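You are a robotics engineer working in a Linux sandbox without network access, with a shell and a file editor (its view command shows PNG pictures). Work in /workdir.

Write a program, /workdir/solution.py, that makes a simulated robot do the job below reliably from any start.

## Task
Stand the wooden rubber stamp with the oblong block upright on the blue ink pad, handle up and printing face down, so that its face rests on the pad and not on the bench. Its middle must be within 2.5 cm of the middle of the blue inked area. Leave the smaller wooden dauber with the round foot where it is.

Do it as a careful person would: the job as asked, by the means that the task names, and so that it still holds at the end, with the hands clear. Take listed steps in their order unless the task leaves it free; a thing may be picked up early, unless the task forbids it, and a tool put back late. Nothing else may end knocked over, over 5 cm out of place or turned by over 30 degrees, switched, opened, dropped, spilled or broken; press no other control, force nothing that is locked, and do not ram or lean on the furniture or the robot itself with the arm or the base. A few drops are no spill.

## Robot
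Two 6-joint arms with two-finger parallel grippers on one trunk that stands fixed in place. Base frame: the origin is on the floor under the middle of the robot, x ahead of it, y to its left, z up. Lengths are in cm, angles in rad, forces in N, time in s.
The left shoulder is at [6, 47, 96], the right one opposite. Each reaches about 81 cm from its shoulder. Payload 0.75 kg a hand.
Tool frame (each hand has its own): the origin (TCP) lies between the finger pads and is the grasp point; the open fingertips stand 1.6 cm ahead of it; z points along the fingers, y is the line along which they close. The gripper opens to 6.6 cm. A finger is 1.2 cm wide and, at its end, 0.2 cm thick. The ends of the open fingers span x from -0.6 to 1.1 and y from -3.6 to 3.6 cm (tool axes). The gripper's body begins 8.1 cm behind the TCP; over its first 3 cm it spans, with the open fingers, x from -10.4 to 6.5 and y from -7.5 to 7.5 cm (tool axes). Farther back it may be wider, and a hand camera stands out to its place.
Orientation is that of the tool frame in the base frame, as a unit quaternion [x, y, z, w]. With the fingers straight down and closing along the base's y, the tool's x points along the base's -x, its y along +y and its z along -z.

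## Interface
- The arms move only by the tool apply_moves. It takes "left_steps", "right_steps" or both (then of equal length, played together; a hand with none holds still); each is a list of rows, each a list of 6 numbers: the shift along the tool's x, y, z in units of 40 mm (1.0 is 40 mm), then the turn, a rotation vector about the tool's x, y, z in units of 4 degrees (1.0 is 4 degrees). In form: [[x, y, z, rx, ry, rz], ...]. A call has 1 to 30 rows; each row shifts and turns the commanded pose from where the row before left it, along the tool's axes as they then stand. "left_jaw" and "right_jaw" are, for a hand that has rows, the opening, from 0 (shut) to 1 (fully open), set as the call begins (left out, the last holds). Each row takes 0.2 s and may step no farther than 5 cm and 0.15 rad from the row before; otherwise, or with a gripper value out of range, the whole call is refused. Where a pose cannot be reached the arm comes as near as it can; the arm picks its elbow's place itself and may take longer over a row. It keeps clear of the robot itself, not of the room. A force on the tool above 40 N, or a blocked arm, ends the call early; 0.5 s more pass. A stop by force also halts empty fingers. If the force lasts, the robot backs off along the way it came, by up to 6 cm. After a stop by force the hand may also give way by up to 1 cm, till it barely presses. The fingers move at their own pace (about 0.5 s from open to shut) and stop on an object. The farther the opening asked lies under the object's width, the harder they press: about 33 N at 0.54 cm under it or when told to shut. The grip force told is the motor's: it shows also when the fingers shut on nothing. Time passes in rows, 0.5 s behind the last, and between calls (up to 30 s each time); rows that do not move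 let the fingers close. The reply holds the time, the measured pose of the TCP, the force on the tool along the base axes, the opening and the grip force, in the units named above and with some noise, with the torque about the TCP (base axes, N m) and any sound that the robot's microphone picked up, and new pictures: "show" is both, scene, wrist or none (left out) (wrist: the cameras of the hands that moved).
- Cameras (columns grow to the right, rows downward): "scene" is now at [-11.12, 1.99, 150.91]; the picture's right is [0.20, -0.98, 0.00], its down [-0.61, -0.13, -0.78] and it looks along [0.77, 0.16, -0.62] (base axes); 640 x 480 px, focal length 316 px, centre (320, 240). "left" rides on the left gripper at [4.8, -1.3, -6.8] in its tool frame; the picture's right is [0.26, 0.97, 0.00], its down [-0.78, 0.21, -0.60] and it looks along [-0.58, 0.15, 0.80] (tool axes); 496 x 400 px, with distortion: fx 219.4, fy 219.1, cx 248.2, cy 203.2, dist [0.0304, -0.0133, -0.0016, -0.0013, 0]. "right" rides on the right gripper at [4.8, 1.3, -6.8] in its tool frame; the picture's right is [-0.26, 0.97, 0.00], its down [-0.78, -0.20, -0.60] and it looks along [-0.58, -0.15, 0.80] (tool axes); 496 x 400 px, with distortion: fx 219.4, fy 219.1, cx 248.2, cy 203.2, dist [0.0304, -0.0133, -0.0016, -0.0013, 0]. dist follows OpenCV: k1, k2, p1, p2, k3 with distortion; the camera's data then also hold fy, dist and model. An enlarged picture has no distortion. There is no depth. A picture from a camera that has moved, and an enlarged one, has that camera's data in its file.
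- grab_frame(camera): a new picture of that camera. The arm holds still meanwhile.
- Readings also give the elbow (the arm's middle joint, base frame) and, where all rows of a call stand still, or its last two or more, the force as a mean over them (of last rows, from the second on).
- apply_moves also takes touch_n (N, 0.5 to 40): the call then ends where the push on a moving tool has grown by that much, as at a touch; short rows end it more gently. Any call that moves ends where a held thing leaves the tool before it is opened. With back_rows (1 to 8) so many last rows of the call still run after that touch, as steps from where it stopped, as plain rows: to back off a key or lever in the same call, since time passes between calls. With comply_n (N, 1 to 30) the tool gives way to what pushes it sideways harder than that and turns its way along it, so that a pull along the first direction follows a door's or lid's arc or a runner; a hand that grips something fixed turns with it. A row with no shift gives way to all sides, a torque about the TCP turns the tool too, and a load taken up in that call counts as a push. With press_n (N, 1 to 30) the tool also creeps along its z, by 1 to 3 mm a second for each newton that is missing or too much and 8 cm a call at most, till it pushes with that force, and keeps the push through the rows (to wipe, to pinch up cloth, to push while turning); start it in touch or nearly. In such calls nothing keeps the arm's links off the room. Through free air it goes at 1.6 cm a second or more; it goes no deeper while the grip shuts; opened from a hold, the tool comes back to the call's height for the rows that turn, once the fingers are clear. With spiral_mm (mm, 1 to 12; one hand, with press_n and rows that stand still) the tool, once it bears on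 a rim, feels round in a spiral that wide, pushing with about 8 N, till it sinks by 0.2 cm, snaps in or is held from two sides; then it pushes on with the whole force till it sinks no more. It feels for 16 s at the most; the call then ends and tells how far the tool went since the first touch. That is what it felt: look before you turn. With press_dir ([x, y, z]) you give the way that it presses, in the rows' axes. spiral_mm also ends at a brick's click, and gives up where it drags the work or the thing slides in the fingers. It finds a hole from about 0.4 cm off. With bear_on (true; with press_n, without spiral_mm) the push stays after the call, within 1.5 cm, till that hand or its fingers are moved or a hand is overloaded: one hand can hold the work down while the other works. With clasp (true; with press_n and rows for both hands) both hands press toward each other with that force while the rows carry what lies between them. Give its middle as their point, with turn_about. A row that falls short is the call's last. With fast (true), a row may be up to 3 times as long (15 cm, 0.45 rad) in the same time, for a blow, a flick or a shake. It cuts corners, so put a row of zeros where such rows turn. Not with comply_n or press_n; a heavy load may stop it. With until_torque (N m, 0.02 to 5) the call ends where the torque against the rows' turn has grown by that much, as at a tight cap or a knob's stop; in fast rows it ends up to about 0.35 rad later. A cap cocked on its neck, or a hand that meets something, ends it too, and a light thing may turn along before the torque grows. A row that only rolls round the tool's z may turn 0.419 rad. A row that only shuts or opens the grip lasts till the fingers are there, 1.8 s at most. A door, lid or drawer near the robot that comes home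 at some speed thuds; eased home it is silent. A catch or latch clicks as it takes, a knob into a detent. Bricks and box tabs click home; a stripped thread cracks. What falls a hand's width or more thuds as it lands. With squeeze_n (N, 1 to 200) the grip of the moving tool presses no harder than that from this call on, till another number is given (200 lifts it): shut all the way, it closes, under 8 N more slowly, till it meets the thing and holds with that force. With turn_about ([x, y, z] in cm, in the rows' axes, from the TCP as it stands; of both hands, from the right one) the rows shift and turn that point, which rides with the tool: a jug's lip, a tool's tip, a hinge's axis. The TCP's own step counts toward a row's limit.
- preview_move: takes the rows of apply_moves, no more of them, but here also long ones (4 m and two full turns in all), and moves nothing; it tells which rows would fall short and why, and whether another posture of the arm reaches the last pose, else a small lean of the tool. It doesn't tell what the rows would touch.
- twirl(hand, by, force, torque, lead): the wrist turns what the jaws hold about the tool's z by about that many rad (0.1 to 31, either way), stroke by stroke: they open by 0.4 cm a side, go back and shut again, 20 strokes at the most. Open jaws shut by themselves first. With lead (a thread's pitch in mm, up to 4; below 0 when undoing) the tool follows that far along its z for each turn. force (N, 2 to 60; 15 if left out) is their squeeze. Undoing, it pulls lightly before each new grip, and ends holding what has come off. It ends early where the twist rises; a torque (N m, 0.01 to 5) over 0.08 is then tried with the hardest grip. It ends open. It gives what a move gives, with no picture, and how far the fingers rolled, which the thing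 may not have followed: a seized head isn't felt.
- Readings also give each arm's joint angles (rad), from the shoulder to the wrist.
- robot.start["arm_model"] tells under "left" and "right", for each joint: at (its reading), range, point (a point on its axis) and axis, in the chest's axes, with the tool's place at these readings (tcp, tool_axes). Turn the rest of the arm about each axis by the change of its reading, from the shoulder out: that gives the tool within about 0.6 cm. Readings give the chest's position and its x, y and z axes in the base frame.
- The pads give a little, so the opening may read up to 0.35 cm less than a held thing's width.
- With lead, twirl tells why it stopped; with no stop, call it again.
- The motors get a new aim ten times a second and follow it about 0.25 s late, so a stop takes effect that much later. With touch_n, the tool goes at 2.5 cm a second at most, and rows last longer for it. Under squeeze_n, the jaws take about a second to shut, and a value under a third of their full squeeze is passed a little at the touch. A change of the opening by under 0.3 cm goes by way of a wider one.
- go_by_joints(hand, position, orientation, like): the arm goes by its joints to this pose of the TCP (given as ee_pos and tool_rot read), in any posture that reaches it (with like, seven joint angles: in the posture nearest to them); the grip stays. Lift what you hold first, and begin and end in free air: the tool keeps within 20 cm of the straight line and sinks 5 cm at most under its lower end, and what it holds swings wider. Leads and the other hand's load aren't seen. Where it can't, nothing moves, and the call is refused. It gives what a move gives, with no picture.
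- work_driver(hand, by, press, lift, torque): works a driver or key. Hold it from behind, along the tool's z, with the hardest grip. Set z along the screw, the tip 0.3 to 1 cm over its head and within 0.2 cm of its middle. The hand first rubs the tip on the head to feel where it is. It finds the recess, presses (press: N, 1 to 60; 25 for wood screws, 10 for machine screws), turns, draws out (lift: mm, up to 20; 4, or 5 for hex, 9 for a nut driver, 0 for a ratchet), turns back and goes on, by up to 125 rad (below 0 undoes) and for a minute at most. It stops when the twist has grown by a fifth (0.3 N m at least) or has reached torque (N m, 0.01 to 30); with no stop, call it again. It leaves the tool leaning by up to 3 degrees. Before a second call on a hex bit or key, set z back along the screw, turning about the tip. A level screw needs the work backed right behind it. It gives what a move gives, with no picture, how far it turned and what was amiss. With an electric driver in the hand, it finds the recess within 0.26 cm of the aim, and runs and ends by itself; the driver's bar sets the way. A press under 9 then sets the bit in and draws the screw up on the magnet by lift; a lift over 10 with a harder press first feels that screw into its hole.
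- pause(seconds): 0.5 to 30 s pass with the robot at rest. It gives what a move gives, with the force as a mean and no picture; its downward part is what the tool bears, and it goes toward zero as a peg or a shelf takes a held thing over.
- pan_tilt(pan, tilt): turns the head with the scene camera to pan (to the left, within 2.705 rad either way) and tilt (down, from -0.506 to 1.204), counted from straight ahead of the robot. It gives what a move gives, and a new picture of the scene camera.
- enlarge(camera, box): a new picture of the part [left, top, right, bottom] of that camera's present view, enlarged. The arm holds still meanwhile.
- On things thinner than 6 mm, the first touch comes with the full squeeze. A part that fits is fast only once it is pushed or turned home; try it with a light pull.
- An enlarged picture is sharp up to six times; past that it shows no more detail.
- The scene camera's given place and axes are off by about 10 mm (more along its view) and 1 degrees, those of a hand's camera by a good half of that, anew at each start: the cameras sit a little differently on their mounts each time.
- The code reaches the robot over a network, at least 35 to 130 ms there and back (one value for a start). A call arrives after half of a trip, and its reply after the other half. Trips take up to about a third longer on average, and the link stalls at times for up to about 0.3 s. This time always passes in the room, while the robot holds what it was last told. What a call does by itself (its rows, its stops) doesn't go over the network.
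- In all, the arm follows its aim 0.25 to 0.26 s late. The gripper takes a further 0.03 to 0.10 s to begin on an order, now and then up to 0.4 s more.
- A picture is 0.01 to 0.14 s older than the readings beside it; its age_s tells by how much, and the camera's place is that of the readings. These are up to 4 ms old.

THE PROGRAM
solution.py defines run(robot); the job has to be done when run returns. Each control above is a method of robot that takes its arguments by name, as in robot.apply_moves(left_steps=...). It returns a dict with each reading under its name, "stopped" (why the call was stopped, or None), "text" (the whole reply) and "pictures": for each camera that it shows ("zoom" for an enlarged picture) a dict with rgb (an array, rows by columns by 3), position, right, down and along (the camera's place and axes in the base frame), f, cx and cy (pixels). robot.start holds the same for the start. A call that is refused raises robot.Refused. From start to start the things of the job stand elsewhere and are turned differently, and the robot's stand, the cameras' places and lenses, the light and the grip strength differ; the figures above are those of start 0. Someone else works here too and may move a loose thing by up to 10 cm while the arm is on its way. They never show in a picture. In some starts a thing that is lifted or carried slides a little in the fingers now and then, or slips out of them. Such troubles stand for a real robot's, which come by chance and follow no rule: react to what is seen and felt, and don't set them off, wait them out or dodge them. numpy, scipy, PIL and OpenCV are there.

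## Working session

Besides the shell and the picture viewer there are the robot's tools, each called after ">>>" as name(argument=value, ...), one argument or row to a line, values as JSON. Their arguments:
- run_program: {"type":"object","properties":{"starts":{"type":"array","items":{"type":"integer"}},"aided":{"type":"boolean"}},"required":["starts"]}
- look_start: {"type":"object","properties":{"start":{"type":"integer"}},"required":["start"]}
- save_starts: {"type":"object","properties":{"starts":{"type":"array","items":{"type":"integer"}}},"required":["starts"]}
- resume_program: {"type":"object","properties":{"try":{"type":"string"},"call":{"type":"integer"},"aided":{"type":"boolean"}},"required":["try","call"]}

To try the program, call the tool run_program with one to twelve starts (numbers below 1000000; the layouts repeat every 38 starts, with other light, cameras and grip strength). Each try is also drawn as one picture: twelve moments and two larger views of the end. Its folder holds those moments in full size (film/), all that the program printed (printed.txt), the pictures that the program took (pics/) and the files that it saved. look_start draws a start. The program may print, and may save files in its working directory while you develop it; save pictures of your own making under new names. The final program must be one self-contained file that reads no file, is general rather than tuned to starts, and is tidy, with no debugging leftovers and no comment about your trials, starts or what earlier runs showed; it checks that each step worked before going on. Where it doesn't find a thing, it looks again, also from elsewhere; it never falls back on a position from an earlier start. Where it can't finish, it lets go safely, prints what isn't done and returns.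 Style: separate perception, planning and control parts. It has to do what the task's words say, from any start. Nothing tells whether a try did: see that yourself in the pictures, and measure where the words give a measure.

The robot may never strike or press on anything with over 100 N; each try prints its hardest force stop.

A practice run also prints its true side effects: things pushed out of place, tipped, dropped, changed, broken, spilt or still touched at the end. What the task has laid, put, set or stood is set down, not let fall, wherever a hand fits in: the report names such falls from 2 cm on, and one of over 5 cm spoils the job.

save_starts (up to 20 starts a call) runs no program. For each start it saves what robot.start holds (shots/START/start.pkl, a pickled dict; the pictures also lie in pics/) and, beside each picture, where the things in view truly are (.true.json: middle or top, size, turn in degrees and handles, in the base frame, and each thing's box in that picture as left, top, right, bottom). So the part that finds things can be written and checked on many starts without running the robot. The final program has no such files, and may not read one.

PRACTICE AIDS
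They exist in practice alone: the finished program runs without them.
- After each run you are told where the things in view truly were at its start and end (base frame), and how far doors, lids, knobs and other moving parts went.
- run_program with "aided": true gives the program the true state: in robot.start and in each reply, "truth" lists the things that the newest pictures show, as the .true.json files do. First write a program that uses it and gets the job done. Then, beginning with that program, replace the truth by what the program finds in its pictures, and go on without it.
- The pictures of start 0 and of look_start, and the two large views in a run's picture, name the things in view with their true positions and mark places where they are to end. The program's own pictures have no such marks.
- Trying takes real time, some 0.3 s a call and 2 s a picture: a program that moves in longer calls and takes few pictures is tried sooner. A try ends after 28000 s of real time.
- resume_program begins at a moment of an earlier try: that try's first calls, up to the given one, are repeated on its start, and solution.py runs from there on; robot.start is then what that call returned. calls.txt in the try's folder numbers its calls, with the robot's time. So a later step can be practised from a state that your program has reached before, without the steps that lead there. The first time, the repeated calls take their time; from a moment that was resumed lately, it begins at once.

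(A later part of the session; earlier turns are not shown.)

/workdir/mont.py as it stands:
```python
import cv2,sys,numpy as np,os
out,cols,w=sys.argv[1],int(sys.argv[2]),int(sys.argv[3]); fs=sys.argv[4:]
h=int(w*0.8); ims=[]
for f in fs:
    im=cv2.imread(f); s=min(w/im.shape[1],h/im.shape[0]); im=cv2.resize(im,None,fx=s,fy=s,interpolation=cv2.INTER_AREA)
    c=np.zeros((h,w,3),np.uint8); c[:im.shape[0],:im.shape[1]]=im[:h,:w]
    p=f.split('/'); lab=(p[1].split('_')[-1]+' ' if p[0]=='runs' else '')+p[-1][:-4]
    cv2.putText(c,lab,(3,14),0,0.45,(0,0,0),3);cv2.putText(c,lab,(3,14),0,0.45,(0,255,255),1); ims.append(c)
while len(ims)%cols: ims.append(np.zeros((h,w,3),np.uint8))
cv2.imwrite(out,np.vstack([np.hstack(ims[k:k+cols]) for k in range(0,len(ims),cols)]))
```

View /workdir/runs/003_start0/film.png

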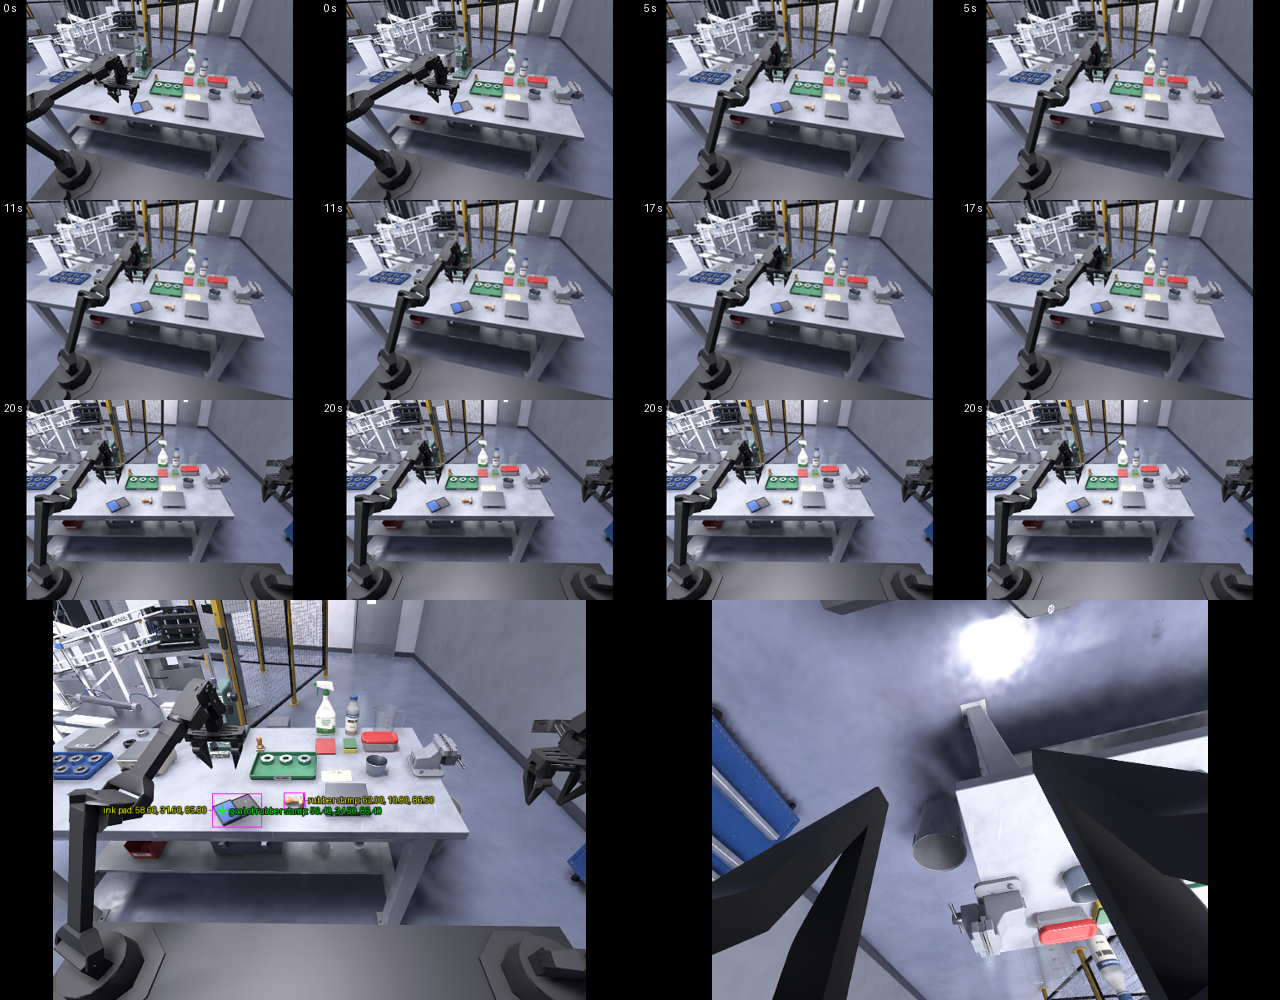

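```bash
cd /workdir; cat > tmp/prof.py <<'E'
import cv2,json,numpy as np
im=cv2.imread('runs/003_start0/pics/001_zoom.png'); c=json.load(open('runs/003_start0/pics/001_zoom.json')); print(c)
P=np.array(c['position']);R=np.array([c['right'],c['down'],c['along']])
def pr(X):
    q=(np.array(X)-P)@R.T; return q[...,:2]/q[...,2:]*c['f']+[c['cx'],c['cy']], q[...,2]
print(pr([62,10.8,86.6]),pr([62,12.9,86.6]))
big=cv2.resize(im[100:380,130:480],None,fx=4,fy=4,interpolation=cv2.INTER_CUBIC)
cv2.imwrite('tmp/a.png',big)
for p in [(210,180),(220,250),(340,225),(385,310),(430,270),(400,245),(200,280),(100,100),(212,187)]:
    print(p, im[p[1],p[0],::-1])
E
python3 tmp/prof.py
```

```text
{'position': [-11.12, 1.99, 150.91], 'right': [0.2037, -0.979, 0.0], 'down': [-0.6093, -0.1268, -0.7827], 'along': [0.7663, 0.1595, -0.6224], 'f': 3739.6, 'cx': 23.7, 'cy': 26.7, 'age_s': 0.031}
(array([264.25776045, 205.74268866]), array(97.463595)) (array([184.82080705, 194.94752768]), array(97.798545))
(210, 180) [229 176 145]
(220, 250) [81 59 47]
(340, 225) [194 145 104]
(385, 310) [104  80  62]
(430, 270) [100  50  53]
(400, 245) [251 248 251]
(200, 280) [25 25 29]
(100, 100) [181 180 203]
(212, 187) [250 211 192]
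```

View /workdir/tmp/a.png

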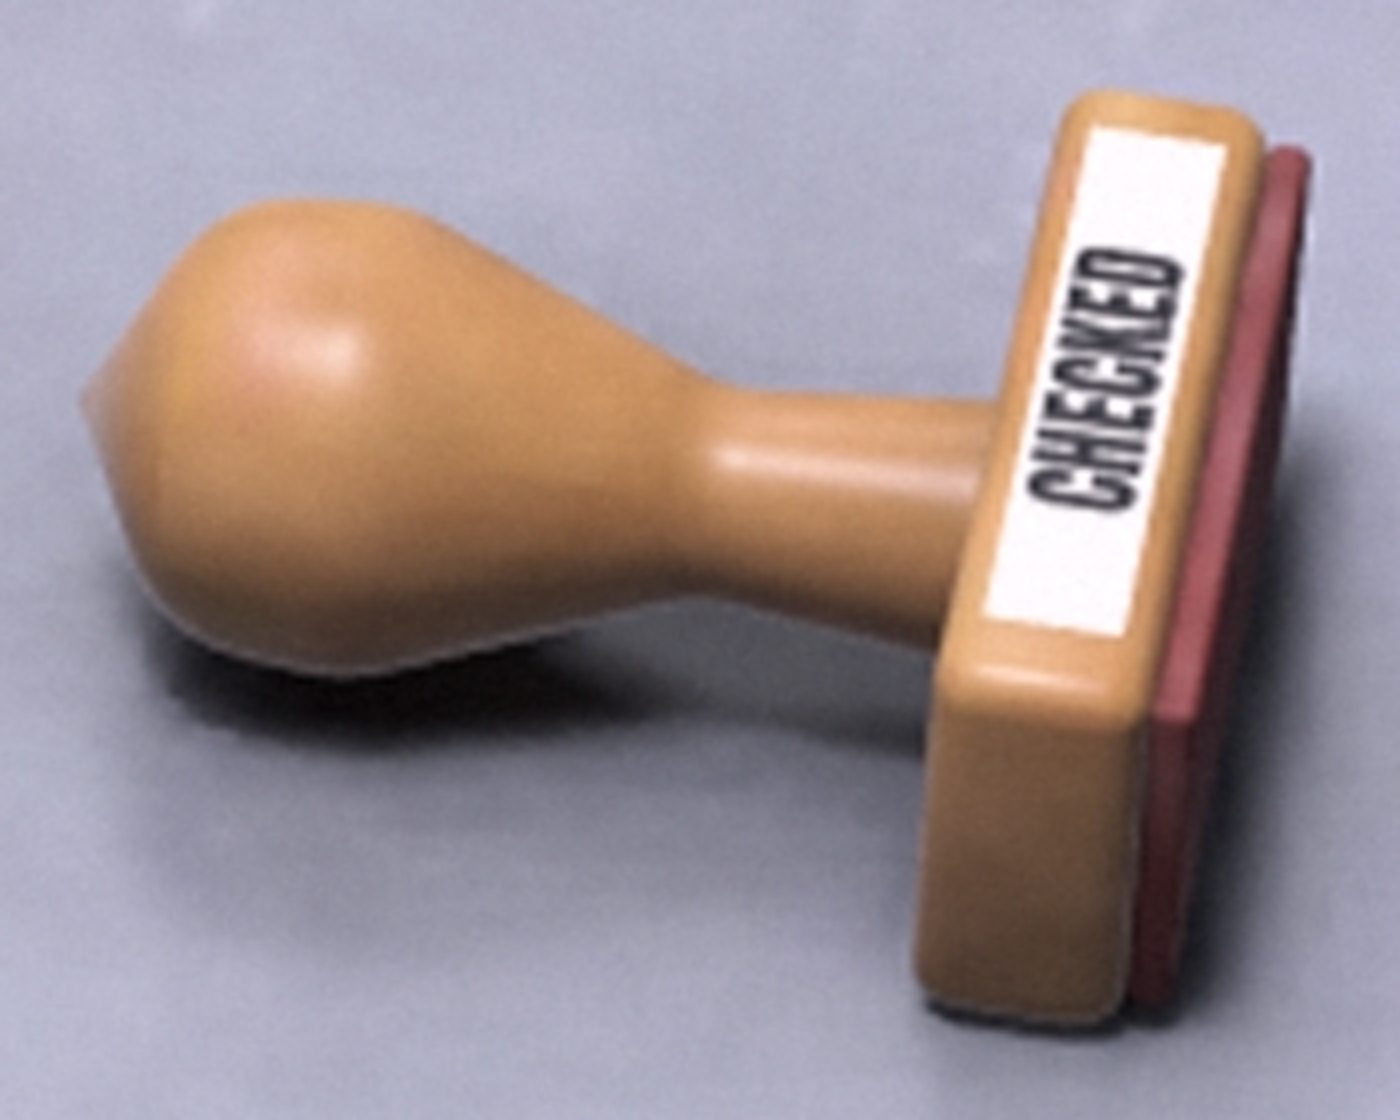

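```bash
cd /workdir; cat > kin.py <<'E'
import numpy as np
from scipy.spatial.transform import Rotation as Rot, Slerp
def rot(axis,a): return Rot.from_rotvec(np.asarray(axis,float)*a).as_matrix()
X,Y,Z=np.eye(3)
def pose(R,p):
    T=np.eye(4);T[:3,:3]=R;T[:3,3]=p;return T
UP=np.hypot(5.955,30);BEND=np.arctan2(5.955,30);FORE=30.;HAND=20.
LO=np.array([-3.05433,-1.81514,0.03491,-3.05433,-1.8326,-3.05433]);HI=np.array([3.05433,1.22173,3.10669,3.05433,2.19911,3.05433])
SH={'left':np.array([6,47,96.]),'right':np.array([6,-47,96.])}
def canon(side,q):
    q=np.array(q)[[0,1,3,4,5,6]]
    return q*[-1,1,1,-1,1,-1] if side=='left' else q
def fk(side,q):
    A=rot(Z,q[0]); e=SH[side]+A@rot(Y,q[1]+BEND)@Z*UP
    F=A@rot(Y,q[1]+q[2]-np.pi/2); w=e+F[:,0]*FORE
    R=F@rot(X,q[3])@rot(Y,q[4])@rot(X,q[5])@rot(Y,np.pi/2)
    return pose(R,w+R[:,2]*HAND)
def ik(side,T):
    w=T[:3,3]-HAND*T[:3,2]-SH[side]; d=np.linalg.norm(w)
    if d>UP+FORE: return None
    q1=np.arctan2(w[1],w[0]); r=np.hypot(w[0],w[1])
    b=np.arccos((d*d-UP*UP-FORE*FORE)/(2*UP*FORE))
    a=np.arctan2(r,w[2])-np.arctan2(FORE*np.sin(b),UP+FORE*np.cos(b))
    q2=a-BEND;q3=b+BEND
    M=(rot(Z,q1)@rot(Y,q2+q3-np.pi/2)).T@T[:3,:3]@rot(Y,-np.pi/2)
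    q5=np.arccos(np.clip(M[0,0],-1,1));q4=np.arctan2(M[1,0],-M[2,0]);q6=np.arctan2(M[0,1],M[0,2])
    return np.array([q1,q2,q3,q4,q5,q6])
def hand(az,el,roll=0):
    return rot(Z,np.radians(az))@rot(Y,np.radians(90+el))@rot(Z,np.radians(roll))
E
cat > tmp/feas.py <<'E'
import sys; sys.path.insert(0,'.')
from kin import *
import json,pickle
for s in range(38):
    st=pickle.load(open(f'shots/{s}/start.pkl','rb'))
    if s<3:
      for side in SH:
        q=canon(side,st[side+'_joint angles']);T=fk(side,q);print(np.round(T[:3,3]-st[side+'_ee_pos'],2),np.round(ik(side,T)-q,3))
    t=json.load(open(f'shots/{s}/pics/000_scene.true.json'))['things']
    k=np.array(t[0]['handles'][0]);yaw=t[0]['yaw'];pad=np.array(t[1]['top'])
    out=[]
    def ok(side,T):
        q=ik(side,T)
        return q is not None and np.linalg.norm(T[:3,3]-HAND*T[:3,2]-SH[side])<59.6 and (q>LO+.04).all() and (q<HI-.04).all()
    for side in SH:
        for el in (30,35,45):
            az=[a for a in range(-180,180,2) if ok(side,pose(hand(a,el),k-0.5*hand(a,el)[:,2]))]
            out.append(f'{min(az):4d}..{max(az):4d}' if az else '    --    ')
    out.append('| pad %4d'%((t[1]['yaw']+90+135)%180-135))
    for side in SH:
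        for el in (25,45):
            az=[a for a in range(-180,180,2) if ok(side,pose(hand(a,el),pad+[0,0,7]-0.5*hand(a,el)[:,2]))]
            out.append(f'{min(az):4d}..{max(az):4d}' if az else '    --    ')
    print('%2d'%s,'want %4d'%(yaw-90),*out)
E
python3 tmp/feas.py
```

```text
[-0.02 -0.   -0.02] [ 0.  0. -0. -0.  0.  0.]
[-0.06 -0.02 -0.02] [ 0. -0.  0.  0. -0.  0.]
 0 want  -90  -94..  30  -92..  30  -90..  26     --         --         --     | pad  -53 -118..  90 -122..  94     --         --    
[ 0.   -0.01 -0.01] [ 0. -0.  0.  0. -0.  0.]
[ 0.   -0.02  0.  ] [-0. -0.  0.  0. -0. -0.]
 1 want  -27  -90..   4  -88..   0  -80..  -6  -10..  94  -10..  94   -4..  88 | pad    5  -80..  -8     --      -12..  92    0..  80
[-0.05  0.01 -0.04] [ 0.  0.  0. -0. -0. -0.]
[-0.06  0.03 -0.02] [ 0. -0.  0.  0. -0.  0.]
 2 want  -98 -116..  48 -118..  48 -118..  48     --         --         --     | pad  -24  -90..  28  -82..  18     --         --    
 3 want  -72  -92..  22  -92..  20  -88..  16     --         --         --     | pad  -96  -76..  26  -62..  12     --         --    
 4 want  -90  -58.. -28     --         --      -10..  84   -8..  82    0..  74 | pad  -57 -106..  44 -102..  40     --         --    
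 5 want  -90  -98..  20  -96..  20  -92..  16   14..  76   20..  72     --     | pad    0  -98..  30  -92..  24     --         --    
 6 want  -90 -112..  50 -112..  50 -112..  50     --         --         --     | pad  -81  -94..  54  -92..  52     --         --    
 7 want -129  -94..  30  -94..  30  -92..  26     --         --         --     | pad   39 -104..  54 -102..  52     --         --    
 8 want  -90  -64.. -20  -56.. -28     --       -6..  82   -4..  80    4..  72 | pad  -89  -98..  38  -92..  32     --         --    
 9 want  -90  -84..   8  -80..   6  -74..  -2   24..  60   34..  50     --     | pad   -5  -74..  16  -58..  -2     --         --    
10 want  -90     --         --         --        2..  70    6..  66   24..  48 | pad  -13  -90..  36  -82..  28     --         --    
11 want  -90     --         --         --        0..  72    4..  70   18..  56 | pad   19  -82..  20  -70..   8     --         --    
12 want  -90  -62.. -32     --         --      -28.. 100  -28.. 100  -26..  98 | pad  -73 -102..  30  -94..  24   30..  64     --    
13 want  -89     --         --         --       12..  60   18..  54     --     | pad   13  -78..  -6     --       -8..  88    6..  72
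14 want  -91  -88..   0  -86..  -2  -78.. -12  -14..  98  -12..  96   -8..  92 | pad -102  -90..   2  -72.. -16  -14..  96   -2..  86
15 want  -90  -82..  -6  -80.. -10  -68.. -22  -16..  96  -16..  96  -12..  92 | pad -114 -112..  46 -110..  44     --         --    
16 want  -94     --         --         --      -34.. 104  -34.. 102  -32.. 102 | pad  -39 -100..   4  -88..  -8  -26.. 112  -20.. 106
17 want  -89  -64.. -32     --         --      -32.. 104  -32.. 104  -30.. 102 | pad   -9  -90..   2  -74.. -14  -14..  96   -2..  86
18 want  -90     --         --         --         --         --         --     | pad  -58  -80..  28  -70..  16     --         --    
19 want  -86  -76..  -2  -74..  -6  -60.. -20    6..  74   10..  70   26..  54 | pad    3  -98..  14  -86..   2   -2..  92   12..  76
20 want  -90 -104..  44 -104..  44 -104..  44     --         --         --     | pad  -62  -88..  46  -82..  40     --         --    
21 want  -95     --         --         --       22..  50     --         --     | pad   28  -76.. -12     --      -16..  94   -6..  82
22 want  -81  -80..  -8  -76.. -10  -64.. -24  -14..  92  -12..  92   -6..  86 | pad  -69 -106..  22 -100..  14   -4..  96   10..  84
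23 want  -90  -88..  -2  -86..  -4  -78.. -14  -20.. 102  -20.. 102  -16..  98 | pad  -25 -118..  40 -116..  38   14..  88   48..  54
24 want  -90  -84..  10  -82..   8  -76..   2   30..  56     --         --     | pad    6  -68..  16  -48..  -4     --         --    
25 want  -32  -86..  -8  -84.. -12  -72.. -24  -30.. 110  -30.. 110  -28.. 108 | pad -104  -96..   8  -84..  -4  -12..  98   -2..  88
26 want  -78  -94..  10  -92..   8  -86..   2   -4..  90   -2..  88    6..  80 | pad -116 -108..  20 -100..  14   -6.. 100    6..  88
27 want  -94  -68.. -14  -64.. -20     --       -4..  82   -2..  78    8..  70 | pad   15  -84..  14  -70..   0     --         --    
28 want  -83  -68.. -14  -64.. -20     --       -4..  80    0..  78    8..  68 | pad  -84  -96..  16  -86..   6    6..  84   32..  56
29 want  -90  -76.. -12  -72.. -16  -52.. -36  -12..  90  -12..  90   -6..  84 | pad  -86 -108..  24 -102..  18    0..  96   14..  80
30 want  -90  -84..  -6  -80..  -8  -70.. -20  -18..  98  -16..  96  -12..  92 | pad -125 -104..  40 -100..  36     --         --    
31 want  -90  -70.. -12  -66.. -16     --        0..  78    2..  76   14..  64 | pad -114  -72..  16  -54..   0     --         --    
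32 want -105  -84..   0  -80..  -2  -72.. -12    0..  84    2..  80   12..  72 | pad  -82 -102..  24  -96..  18   12..  82     --    
33 want  -61 -118..  50 -118..  50 -120..  52     --         --         --     | pad   37  -96..  40  -92..  36     --         --    
34 want  -95 -110..  44 -110..  44 -110..  42     --         --         --     | pad  -60 -104..  44 -100..  40     --         --    
35 want  -90  -82..  -8  -78.. -10  -64.. -24  -16..  96  -14..  94  -10..  90 | pad  -65 -100..  44  -96..  40     --         --    
36 want  -90  -90..  22  -88..  20  -84..  16     --         --         --     | pad   -9 -102..  46  -98..  42     --         --    
37 want  -90     --         --         --       20..  54   34..  40     --     | pad -117  -84..  32  -74..  24     --         --    
```

```bash
cd /workdir; cat > devlib.py <<'E'
from kin import *
import pickle
np.set_printoptions(precision=2,suppress=True,linewidth=170)
class Arm:
    def __init__(s,robot,side):
        s.r=robot;s.side=side;s.take(robot.start);s.cmd=s.T.copy()
    def take(s,rep):
        s.rep=rep;s.T=pose(Rot.from_quat(rep[s.side+'_tool_rot']).as_matrix(),rep[s.side+'_ee_pos']);s.q=canon(s.side,rep[s.side+'_joint angles'])
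    def follow(s,Ts,jaw=None,show=None,tag='',**kw):
        rows=[]
        for T in Ts:
            D=np.linalg.inv(s.cmd)@T;rows.append([*(D[:3,3]/4),*(np.degrees(Rot.from_matrix(D[:3,:3]).as_rotvec())/4)]);s.cmd=T
        rows=np.array(rows).tolist()
        for k in range(0,len(rows),30):
            a={s.side+'_steps':rows[k:k+30],**kw}
            if jaw is not None:a[s.side+'_jaw']=jaw
            if show and k+30>=len(rows):a['show']=show
            s.take(s.r.apply_moves(**a))
        r=s.rep
        qc=ik(s.side,s.cmd)
        print(tag,r['clock'],'p',s.T[:3,3],'err',s.T[:3,3]-s.cmd[:3,3],np.degrees(Rot.from_matrix(s.T[:3,:3]@s.cmd[:3,:3].T).as_rotvec()),'dq',None if qc is None else np.round((s.q-qc)*1000),'F',r[s.side+'_ft_force'],'w',r[s.side+'_gripper_width'],r[s.side+'_finger_force'],r['stopped'],[l for l in r['text'].split('\n') if not l.startswith(('left_','right_','chest','clock','head'))])
        return r
    def joint(s,T,**kw):
        a,b=ik(s.side,s.cmd),ik(s.side,T)
        n=int(max(np.abs(a-b).sum()/0.14,np.linalg.norm(T[:3,3]-s.cmd[:3,3])/3))+1
        return s.follow([fk(s.side,a+(b-a)*(k+1)/n) for k in range(n)]+[T],**kw)
    def line(s,T,step=1.0,**kw):
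        A=s.cmd;v=Rot.from_matrix(T[:3,:3]@A[:3,:3].T).as_rotvec()
        n=int(max(np.linalg.norm(v)/0.1,np.linalg.norm(T[:3,3]-A[:3,3])/step))+1
        return s.follow([pose(rot(v,(k+1)/n)@A[:3,:3],A[:3,3]+(T[:3,3]-A[:3,3])*(k+1)/n) for k in range(n)]+[T],**kw)
    def shift(s,d,**kw):
        return s.line(pose(s.cmd[:3,:3],s.cmd[:3,3]+d),**kw)
def zoom(robot,cam,Xw,half=53):
    R=np.array([cam['right'],cam['down'],cam['along']]);q=R@(np.array(Xw)-cam['position']);u,v=q[:2]/q[2]*cam['f']+[cam['cx'],cam['cy']]
    return robot.enlarge(camera='scene',box=[int(u-half),int(v-half*.75),int(u+half),int(v+half*.75)])
E
cat > solution.py <<'E'
import sys; sys.path.insert(0,'/workdir')
from devlib import *
def run(robot):
    L=Arm(robot,'left')
    cam=robot.pan_tilt(pan=0.1,tilt=0.72)['pictures']['scene']
    L.joint(pose(hand(-80,45),[55,20,100]),tag='A',show='wrist')
    zoom(robot,cam,L.T[:3,3]-8*L.T[:3,2],75)
    for d in ([0,0,2],[0,0,-2],[0,0,2],[0,0,-2],[2,0,0],[-2,0,0],[0,2,0],[0,-2,0]):
        L.shift(np.array(d),tag=str(d))
    for k in range(8): L.shift(np.array([0,0,.2]),tag='up')
    for k in range(8): L.shift(np.array([0,0,-.2]),tag='dn')
    for k in range(6): L.shift(np.array([.1,.17,0]),tag='side')
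    L.shift(np.zeros(3),jaw=0.5,tag='half');L.shift(np.zeros(3),show='wrist')
    L.shift(np.zeros(3),jaw=0.,tag='shut');L.shift(np.zeros(3),show='wrist')
    L.shift(np.zeros(3),jaw=1.,tag='open')
    p=np.array([42,5,108.]);v=p+[0,5,0]-cam['position'];v/=np.linalg.norm(v)
    z=np.array([-.1,-1,-.3]);z-=v*(z@v);z/=np.linalg.norm(z)
    R0=np.array([np.cross(v,z),v,z]).T
    for roll in (0,90,-90):
        T=pose(R0@rot(Z,np.radians(roll)),p);print(ik('left',T))
        L.joint(T,tag='roll%d'%roll,show='wrist')
        zoom(robot,cam,L.T[:3,3]-6*L.T[:3,2],80)
        print(L.T.tolist())
E
```

```text
(no output)
```

>>> run_program(
  starts=[0],
  aided=true,
)

```text
start 0: the program ran to its end; ended at 63 s after 45 calls; force stops 0; side effects: none; picture: runs/004_start0/film.png
truly, at the start (base frame, cm): rubber stamp middle [62.0, 10.8, 86.6], turned 0.0 degrees; ink pad top [56.4, 34.5, 86.4], turned -143.0 degrees; ink pad middle [58.6, 31.6, 85.8], turned -143.0 degrees
truly, at the end (base frame, cm): rubber stamp middle [62.0, 10.8, 86.6], turned 0.0 degrees; ink pad top [56.4, 34.5, 86.4], turned -143.0 degrees; surface plate middle [63.0, -9.3, 86.5], turned -90.0 degrees; ink pad middle [58.6, 31.6, 85.8], turned -143.0 degrees; job card middle [80.0, -6.0, 85.0], its own corners [[75.9, 0.1, 85.0], [76.5, -12.5, 85.0], [84.1, -12.1, 85.0], [83.5, 0.5, 85.1]], 100% lying open
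 [55.47 21.04 99.74] err [-0.13  0.02 -0.26] [-0.04  0.68 -0.1 ] dq [ 0.  4.  1.  0.  5. -2.] F [-6.8, 1.1, -1.5] w 3.3 0.0 None ["left joints allow a turn about the tool's z of: [1.571, -4.363]"]
 46.0 p [55.48 21.04 99.75] err [-0.12  0.02 -0.25] [-0.04  0.68 -0.1 ] dq [ 0.  4.  1.  0.  5. -2.] F [-7.0, 1.5, -1.2] w 3.3 0.0 None ["left joints allow a turn about the tool's z of: [1.571, -4.363]"]
shut 47.2 p [55.48 21.08 99.84] err [-0.12  0.06 -0.16] [ 0.15  0.66 -0.17] dq [ 0.  4. -2.  2.  9. -4.] F [-15.5, 3.2, -4.1] w 0.0 25.8 None ["left joints allow a turn about the tool's z of: [1.571, -4.363]"]
 48.2 p [55.5  21.07 99.86] err [-0.1   0.05 -0.14] [ 0.15  0.66 -0.17] dq [ 0.  4. -2.  2.  9. -4.] F [-14.8, 2.5, -3.8] w 0.0 25.6 None ["left joints allow a turn about the tool's z of: [1.571, -4.363]"]
open 50.5 p [55.47 21.06 99.9 ] err [-0.13  0.04 -0.1 ] [ 0.1   0.84 -0.15] dq [  0.   4.  -6.   5.  14. -13.] F [-13.6, 3.0, -4.3] w 6.6 0.1 None ["left joints allow a turn about the tool's z of: [1.571, -4.363]"]
[-0.55  0.33  1.53 -1.38  1.05  1.03]
roll0 54.0 p [ 42.43   5.18 106.62] err [ 0.43  0.18 -1.38] [ 1.16  1.34 -0.21] dq [ 8. 28. -7. 15. 11. -9.] F [17.5, -8.8, -0.5] w 6.6 0.1 None ["left joints allow a turn about the tool's z of: [1.92, -4.014]"]
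[[-0.6428673555598884, 0.7608760642100476, -0.08825632027035818, 42.43], [0.297459893716474, 0.14181101929200968, -0.9441436577330518, 5.18], [-0.705860591608301, -0.6332118521629151, -0.3174957881528363, 106.62], [0.0, 0.0, 0.0, 1.0]]
[-0.55  0.33  1.53 -1.38  1.05  2.6 ]
roll90 57.4 p [ 42.36   5.04 106.79] err [ 0.36  0.04 -1.21] [ 0.74  1.   -0.07] dq [ 4. 25. -3.  4.  4.  2.] F [11.8, -7.0, -0.1] w 6.6 0.1 None ["left joints allow a turn about the tool's z of: [0.349, -5.585]"]
[[0.7642668160425723, 0.6393922267846337, -0.08410597020150745, 42.36], [0.13905763142495614, -0.2907378602901827, -0.9466437934811424, 5.04], [-0.6297294728997765, 0.7117928609653753, -0.31111366739520757, 106.79], [0.0, 0.0, 0.0, 1.0]]
[-0.55  0.33  1.53 -1.38  1.05 -0.54]
roll-90 63.0 p [ 42.25   4.96 106.84] err [ 0.25 -0.04 -1.16] [ 0.92  0.91 -0.06] dq [ 1. 21. -1.  6.  2. -1.] F [8.1, -3.6, -2.3] w 6.6 0.0 None ["left joints allow a turn about the tool's z of: [3.491, -2.443]"]
[[-0.7651928451537141, -0.6383585705511777, -0.08353589126490174, 42.25], [-0.14110435584577183, 0.2928917670453749, -0.9456764634685523, 4.96], [0.6281476502279653, -0.7118375855494673, -0.31419385944380096, 106.84], [0.0, 0.0, 0.0, 1.0]]
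```

```bash
cd /workdir; sed -i "s/('left_','right_',/('left_','right_','left joints allow','right joints allow',/" devlib.py; cut -c1-150 runs/004_start0/printed.txt | head -32; ls runs/004_start0/pics/*.png; python3 mont.py tmp/a.png 3 640 $(ls runs/004_start0/pics/*zoom.png) $(ls runs/004_start0/pics/*left.png | sed -n '2p;4p')
```

```text
A 9.4 p [ 54.65  19.93 100.22] err [-0.35 -0.07  0.22] [ 0.29  0.21 -0.24] dq [-5. -8.  5.  9.  5. -8.] F [-11.1, 2.9, 1.6] w 6.6 0.0 None ["left join
[0, 0, 2] 11.0 p [ 54.84  19.95 101.53] err [-0.16 -0.05 -0.47] [-0.11  0.68 -0.28] dq [-0.  5.  8. -6.  2.  6.] F [-13.5, 3.0, -4.4] w 6.6 0.0 None [
[0, 0, -2] 12.4 p [ 54.93  19.96 100.52] err [-0.07 -0.04  0.52] [-0.3  -0.1  -0.23] dq [-0. -3. -9. -0. 10. -4.] F [2.1, -0.7, 6.0] w 6.6 0.0 None ["
[0, 0, 2] 13.8 p [ 54.88  20.03 101.21] err [-0.12  0.03 -0.79] [-0.15  0.71 -0.2 ] dq [ 2.  9. 13. -9. -2. 13.] F [-8.4, 1.2, -4.8] w 6.6 0.0 None ["
[0, 0, -2] 15.3 p [ 55.    20.07 100.6 ] err [0.   0.07 0.6 ] [-0.33 -0.14 -0.29] dq [  3.  -3. -11.  -0.  15.  -2.] F [2.8, 0.3, 5.1] w 6.6 0.1 None 
[2, 0, 0] 16.7 p [ 56.88  20.02 100.15] err [-0.12  0.02  0.15] [-0.35  0.07 -0.21] dq [ 1. -2.  3. -6.  4.  5.] F [-20.7, 4.6, -3.8] w 6.6 0.1 None [
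[-2, 0, 0] 18.1 p [55.12 20.15 98.16] err [ 0.12  0.15 -1.84] [ 0.42  2.24 -0.02] dq [ 3. 39. -5. -2. 10. -1.] F [22.7, -5.0, -0.3] w 6.6 0.1 None ["l
[0, 2, 0] 19.6 p [55.18 22.07 98.28] err [ 0.18  0.07 -1.72] [ 0.28  2.02 -0.11] dq [ 4. 37. -7. -1.  7. -1.] F [21.3, -5.8, -2.3] w 6.6 0.1 None ["le
[0, -2, 0] 21.0 p [54.89 20.23 98.95] err [-0.11  0.23 -1.05] [ 0.13  1.76 -0.27] dq [ 7. 19.  3. -5. 15.  3.] F [-6.3, 3.7, -5.4] w 6.6 0.0 None ["le
up 22.0 p [54.9  20.22 98.98] err [-0.1   0.22 -1.22] [ 0.06  1.68 -0.24] dq [ 7. 19.  7. -8. 11.  8.] F [0.0, 0.8, -2.1] w 6.6 0.0 None ["left joints
up 23.1 p [54.93 20.26 99.05] err [-0.07  0.26 -1.35] [ 0.05  1.74 -0.09] dq [ 7. 20.  9. -7.  7.  8.] F [-5.6, 2.0, -7.1] w 6.6 0.0 None ["left joint
up 24.1 p [55.02 20.24 99.35] err [ 0.02  0.24 -1.25] [0.03 1.62 0.05] dq [ 7. 22.  5. -7.  5.  5.] F [-3.0, 1.0, -4.8] w 6.6 0.0 None ["left joints a
up 25.1 p [55.03 20.22 99.46] err [ 0.03  0.22 -1.34] [ 0.13  1.67 -0.06] dq [ 7. 23.  4. -6.  5.  6.] F [-6.0, 1.3, -6.7] w 6.6 0.0 None ["left joint
up 26.2 p [55.06 20.19 99.66] err [ 0.06  0.19 -1.34] [ 0.13  1.67 -0.06] dq [ 5. 24.  4. -6.  6.  6.] F [-5.9, 1.6, -7.4] w 6.6 0.1 None ["left joint
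up 27.2 p [55.07 20.15 99.91] err [ 0.07  0.15 -1.29] [ 0.07  1.53 -0.18] dq [ 5. 26.  2. -7.  7.  8.] F [-6.5, 1.8, -6.3] w 6.6 0.0 None ["left joint
up 28.2 p [ 55.13  20.17 100.04] err [ 0.13  0.17 -1.36] [ 0.13  1.67 -0.06] dq [ 5. 27.  1. -5.  6.  4.] F [-5.4, 1.8, -6.4] w 6.6 0.0 None ["left jo
up 29.2 p [ 55.08  20.16 100.13] err [ 0.08  0.16 -1.47] [0.11 1.88 0.03] dq [ 5. 26.  3. -5.  5.  3.] F [-4.8, 1.4, -6.7] w 6.6 0.0 None ["left joint
dn 30.3 p [ 55.07  20.14 100.16] err [ 0.07  0.14 -1.24] [0.2  1.82 0.06] dq [ 5. 25. -2. -3.  9. -1.] F [12.0, -2.3, -0.8] w 6.6 0.1 None ["left join
dn 31.3 p [ 55.09  20.12 100.17] err [ 0.09  0.12 -1.03] [ 0.21  1.61 -0.03] dq [ 3. 24. -5. -1. 13. -4.] F [15.4, -2.8, 3.4] w 6.6 0.1 None ["left jo
dn 32.4 p [ 55.07  20.1  100.03] err [ 0.07  0.1  -0.97] [ 0.22  1.54 -0.18] dq [ 3. 22. -7.  1. 13. -1.] F [16.3, -4.2, 3.3] w 6.6 0.0 None ["left jo
dn 33.4 p [55.08 20.1  99.93] err [ 0.08  0.1  -0.87] [ 0.16  1.31 -0.09] dq [ 3. 21. -7. -1. 10. -3.] F [14.7, -3.1, 3.2] w 6.6 0.0 None ["left joint
dn 34.4 p [55.08 20.07 99.85] err [ 0.08  0.07 -0.75] [ 0.07  1.2  -0.13] dq [ 3. 18. -7. -2. 11. -2.] F [13.9, -3.2, 3.2] w 6.6 0.0 None ["left joint
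dn 35.4 p [55.08 20.05 99.82] err [ 0.08  0.05 -0.58] [ 0.04  1.03 -0.33] dq [  3.  16. -10.  -1.  12.  -1.] F [11.9, -2.3, 4.2] w 6.6 0.0 None ["left
dn 36.5 p [55.15 20.05 99.8 ] err [ 0.15  0.05 -0.4 ] [-0.05  0.83 -0.16] dq [  3.  15. -13.  -1.  11.  -4.] F [9.0, -1.9, 4.1] w 6.6 0.0 None ["left 
dn 37.5 p [55.03 20.01 99.47] err [ 0.03  0.01 -0.53] [ 0.01  0.97 -0.04] dq [ 2. 14. -7. -0. 10. -4.] F [11.2, -2.7, 3.2] w 6.6 0.1 None ["left joint
side 38.5 p [55.07 20.09 99.49] err [-0.03 -0.08 -0.51] [ 0.04  0.7  -0.27] dq [-1. 12. -2. -2.  6.  1.] F [6.1, -2.2, 2.2] w 6.6 0.0 None ["left join
side 39.6 p [55.18 20.33 99.48] err [-0.02 -0.01 -0.52] [-0.04  0.74  0.05] dq [ 1. 10. -1. -2.  4. -1.] F [-4.8, 0.3, -2.2] w 6.6 0.0 None ["left joi
side 40.6 p [55.23 20.49 99.49] err [-0.07 -0.02 -0.51] [ 0.01  0.97 -0.04] dq [ 0.  8.  2. -2.  4. -3.] F [-11.1, 1.6, -3.6] w 6.6 0.0 None ["left jo
side 41.6 p [55.28 20.66 99.59] err [-0.12 -0.02 -0.41] [-0.08  0.85 -0.08] dq [ 0.  6.  1. -2.  4. -3.] F [-14.2, 2.5, -3.6] w 6.6 0.1 None ["left jo
side 42.7 p [55.37 20.81 99.65] err [-0.13 -0.04 -0.35] [-0.04  0.74  0.05] dq [-1.  4.  4. -2.  4. -4.] F [-15.3, 2.9, -4.0] w 6.6 0.1 None ["left jo
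side 43.7 p [55.45 21.02 99.75] err [-0.15 -0.   -0.25] [-0.04  0.68 -0.1 ] dq [ 0.  4.  3. -2.  5. -2.] F [-10.9, 1.5, -2.4] w 6.6 0.0 None ["left jo
half 44.9 p [55.47 21.04 99.74] err [-0.13  0.02 -0.26] [-0.04  0.68 -0.1 ] dq [ 0.  4.  1.  0.  5. -2.] F [-6.8, 1.1, -1.5] w 3.3 0.0 None ["left joi
runs/004_start0/pics/000_left.png
runs/004_start0/pics/000_right.png
runs/004_start0/pics/000_scene.png
runs/004_start0/pics/001_scene.png
runs/004_start0/pics/004_left.png
runs/004_start0/pics/005_zoom.png
runs/004_start0/pics/043_left.png
runs/004_start0/pics/046_left.png
runs/004_start0/pics/048_left.png
runs/004_start0/pics/050_zoom.png
runs/004_start0/pics/051_left.png
runs/004_start0/pics/052_zoom.png
runs/004_start0/pics/053_left.png
runs/004_start0/pics/055_zoom.png
```

View /workdir/tmp/a.png

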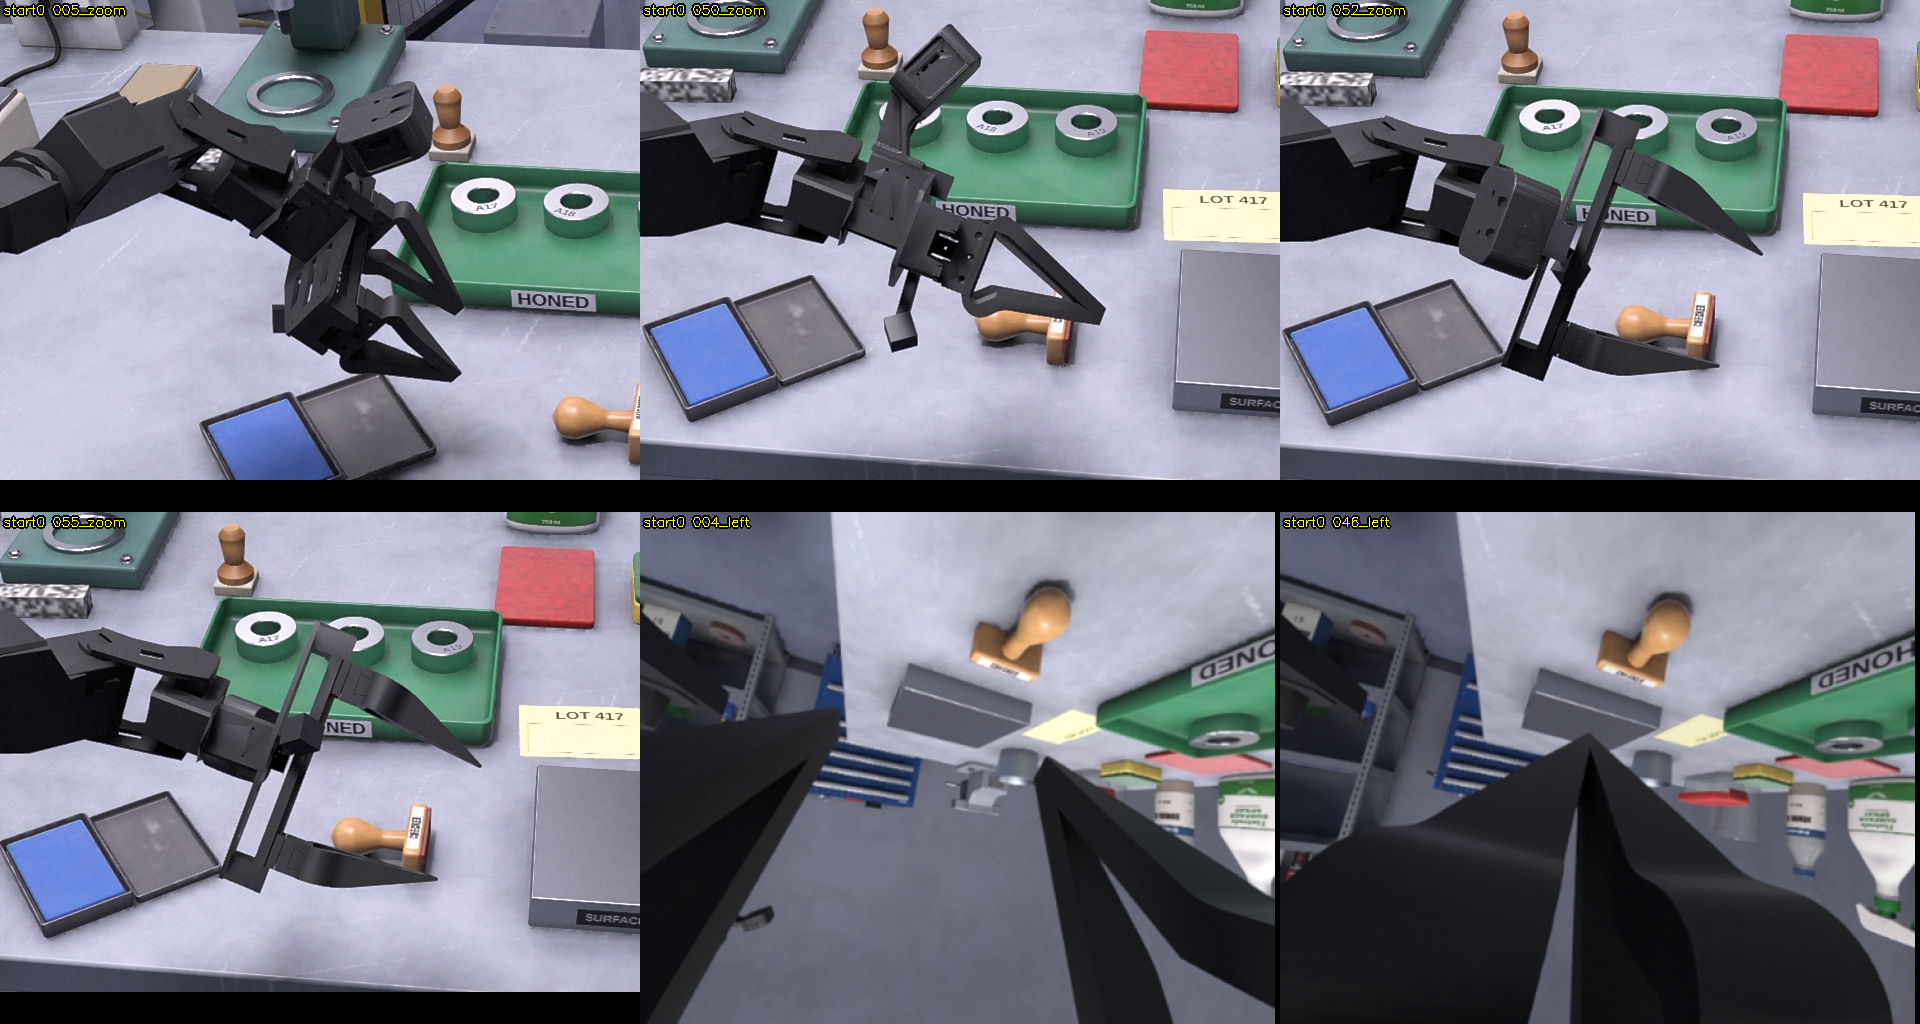

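```bash
cd /workdir; cat > tmp/side.py <<'E'
import cv2,json,numpy as np
Ts=[np.array(json.loads(l)) for l in open('runs/004_start0/printed.txt') if l.startswith('[[')]
outs=[]
for T,n,ax,off in zip(Ts,('050','052','055'),(0,1,1),(-2,0,0)):
    im=cv2.imread(f'runs/004_start0/pics/{n}_zoom.png'); c=json.load(open(f'runs/004_start0/pics/{n}_zoom.json'))
    P=np.array(c['position']);R=np.array([c['right'],c['down'],c['along']])
    S=30
    z,x=np.meshgrid(np.arange(-24,6,1/S),np.arange(-14,11,1/S))
    p=np.zeros(z.shape+(3,));p[...,2]=z;p[...,ax]=x
    q=(p@T[:3,:3].T+T[:3,3]-P)@R.T;uv=(q[...,:2]/q[...,2:]*c['f']+[c['cx'],c['cy']]).astype(np.float32)
    o=cv2.remap(im,uv[...,0],uv[...,1],cv2.INTER_CUBIC); o=(255*(o/255.)**0.6).astype(np.uint8)
    for k in range(-24,6,2):
        cv2.line(o,((k+24)*S,0),((k+24)*S,999),(0,200,255) if k else (0,0,255),1);cv2.putText(o,str(k),((k+24)*S,12),0,.45,(0,0,255))
    for k in range(-14,11,2):
        cv2.line(o,(0,(k+14)*S),(999,(k+14)*S),(0,200,255) if k else (0,0,255),1);cv2.putText(o,str(k),(0,(k+14)*S),0,.45,(0,0,255))
    outs.append(o)
cv2.imwrite('tmp/a.png',np.hstack([outs[0],outs[2]]))
E
python3 tmp/side.py
```

```text
(no output)
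```

View /workdir/tmp/a.png

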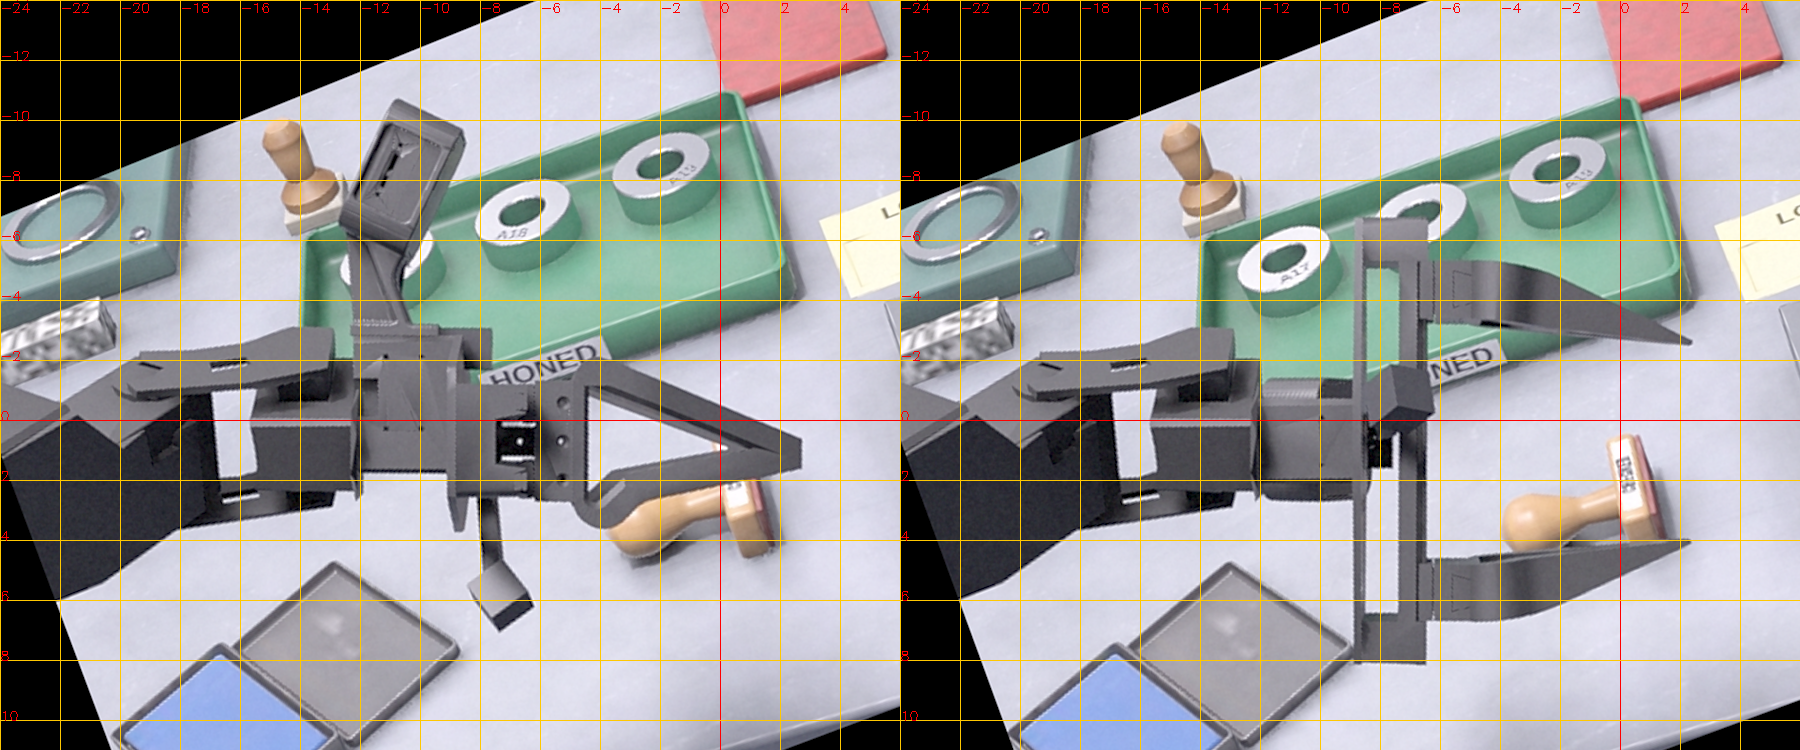

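```bash
cd /workdir; cat >> devlib.py <<'E'
class Log:
    def __init__(s,robot):
        s._r=robot;s.start=robot.start;s.Refused=robot.Refused;s.log=[('start',{},robot.start)]
    def __getattr__(s,n):
        f=getattr(s._r,n)
        def g(**kw):
            r=f(**kw);s.log.append((n,kw,r));return r
        return g
    def save(s): pickle.dump(s.log,open('log.pkl','wb'))
def truth(r,name='rubber stamp'):
    return [t for t in r['truth'] if t['name']==name][0]
def tprint(A):
    t=truth(A.rep);k=np.array(t['handles'][0]);c=np.array(t['centre'])
    print('    truth',t['centre'],t['yaw'],t['tilt'],t['foot_top_z'],'knob in tool',A.T[:3,:3].T@(k-A.T[:3,3]),'axis',A.T[:3,:3].T@(k-c)/2.15)
def servo(A,T,n=3,**kw):
    for k in range(n):
        e=T[:3,3]-A.T[:3,3]
        if np.linalg.norm(e)<0.15:break
        A.line(pose(T[:3,:3],A.cmd[:3,3]+e),tag=' servo',**kw)
E
cat > solution.py <<'E'
import sys; sys.path.insert(0,'/workdir')
from devlib import *
def run(robot):
    robot=Log(robot)
    try: go(robot)
    finally: robot.save()
def go(robot):
    L=Arm(robot,'left');Rr=Arm(robot,'right')
    Rr.joint(pose(hand(0,90),[30,-47,116]))
    L.joint(pose(hand(-10,60),[40,42,110]),show='wrist')
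    r=robot.pan_tilt(pan=0.1,tilt=0.72);cam=r['pictures']['scene']
    t=truth(r);k=np.array(t['handles'][0]);pad=np.array(truth(r,'ink pad')['top'])
    zoom(robot,cam,t['centre']);zoom(robot,cam,pad);zoom(robot,cam,[62,5,85],150)
    R=hand(-86,45,0);g=k-0.4*R[:,2]+[0,0,.2]
    L.joint(pose(R,g-3*R[:,2]+[0,0,7]),tag='pre',show='wrist');tprint(L)
    servo(L,pose(R,g-2*R[:,2]+[0,0,2]));robot.grab_frame(camera='left')
    servo(L,pose(R,g),step=.5);robot.grab_frame(camera='left');zoom(robot,cam,k);tprint(L)
    L.follow([L.cmd]*5,jaw=0.,show='wrist',tag='shut');tprint(L);zoom(robot,cam,k)
    L.shift(np.array([0,0,10]),show='wrist',tag='lift');tprint(L);zoom(robot,cam,L.T[:3,3])
    az=np.degrees(np.arctan2(pad[1]-47,pad[0]-6))-20
    L.joint(pose(hand(az,45,0),pad+[0,0,14]),show='wrist',tag='over');tprint(L)
    R=hand(az,45,180);print(ik('left',pose(R,pad+[0,0,14])))
    L.joint(pose(R,pad+[0,0,14]),show='wrist',tag='roll');tprint(L);zoom(robot,cam,L.T[:3,3])
    for h in (10,8):
        servo(L,pose(R,pad+[0,0,h]));robot.grab_frame(camera='left');tprint(L);zoom(robot,cam,pad+[0,0,3])
    for i in range(9):
        L.shift(np.array([0,0,-.4]),tag='down');tprint(L)
    robot.grab_frame(camera='left');zoom(robot,cam,pad+[0,0,3])
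    L.follow([L.cmd]*3,jaw=.8,show='wrist',tag='open');tprint(L)
    L.shift(-4*R[:,2]+[0,0,6],show='wrist',tag='back');tprint(L);zoom(robot,cam,pad+[0,0,3])
E
```

```text
(no output)
```

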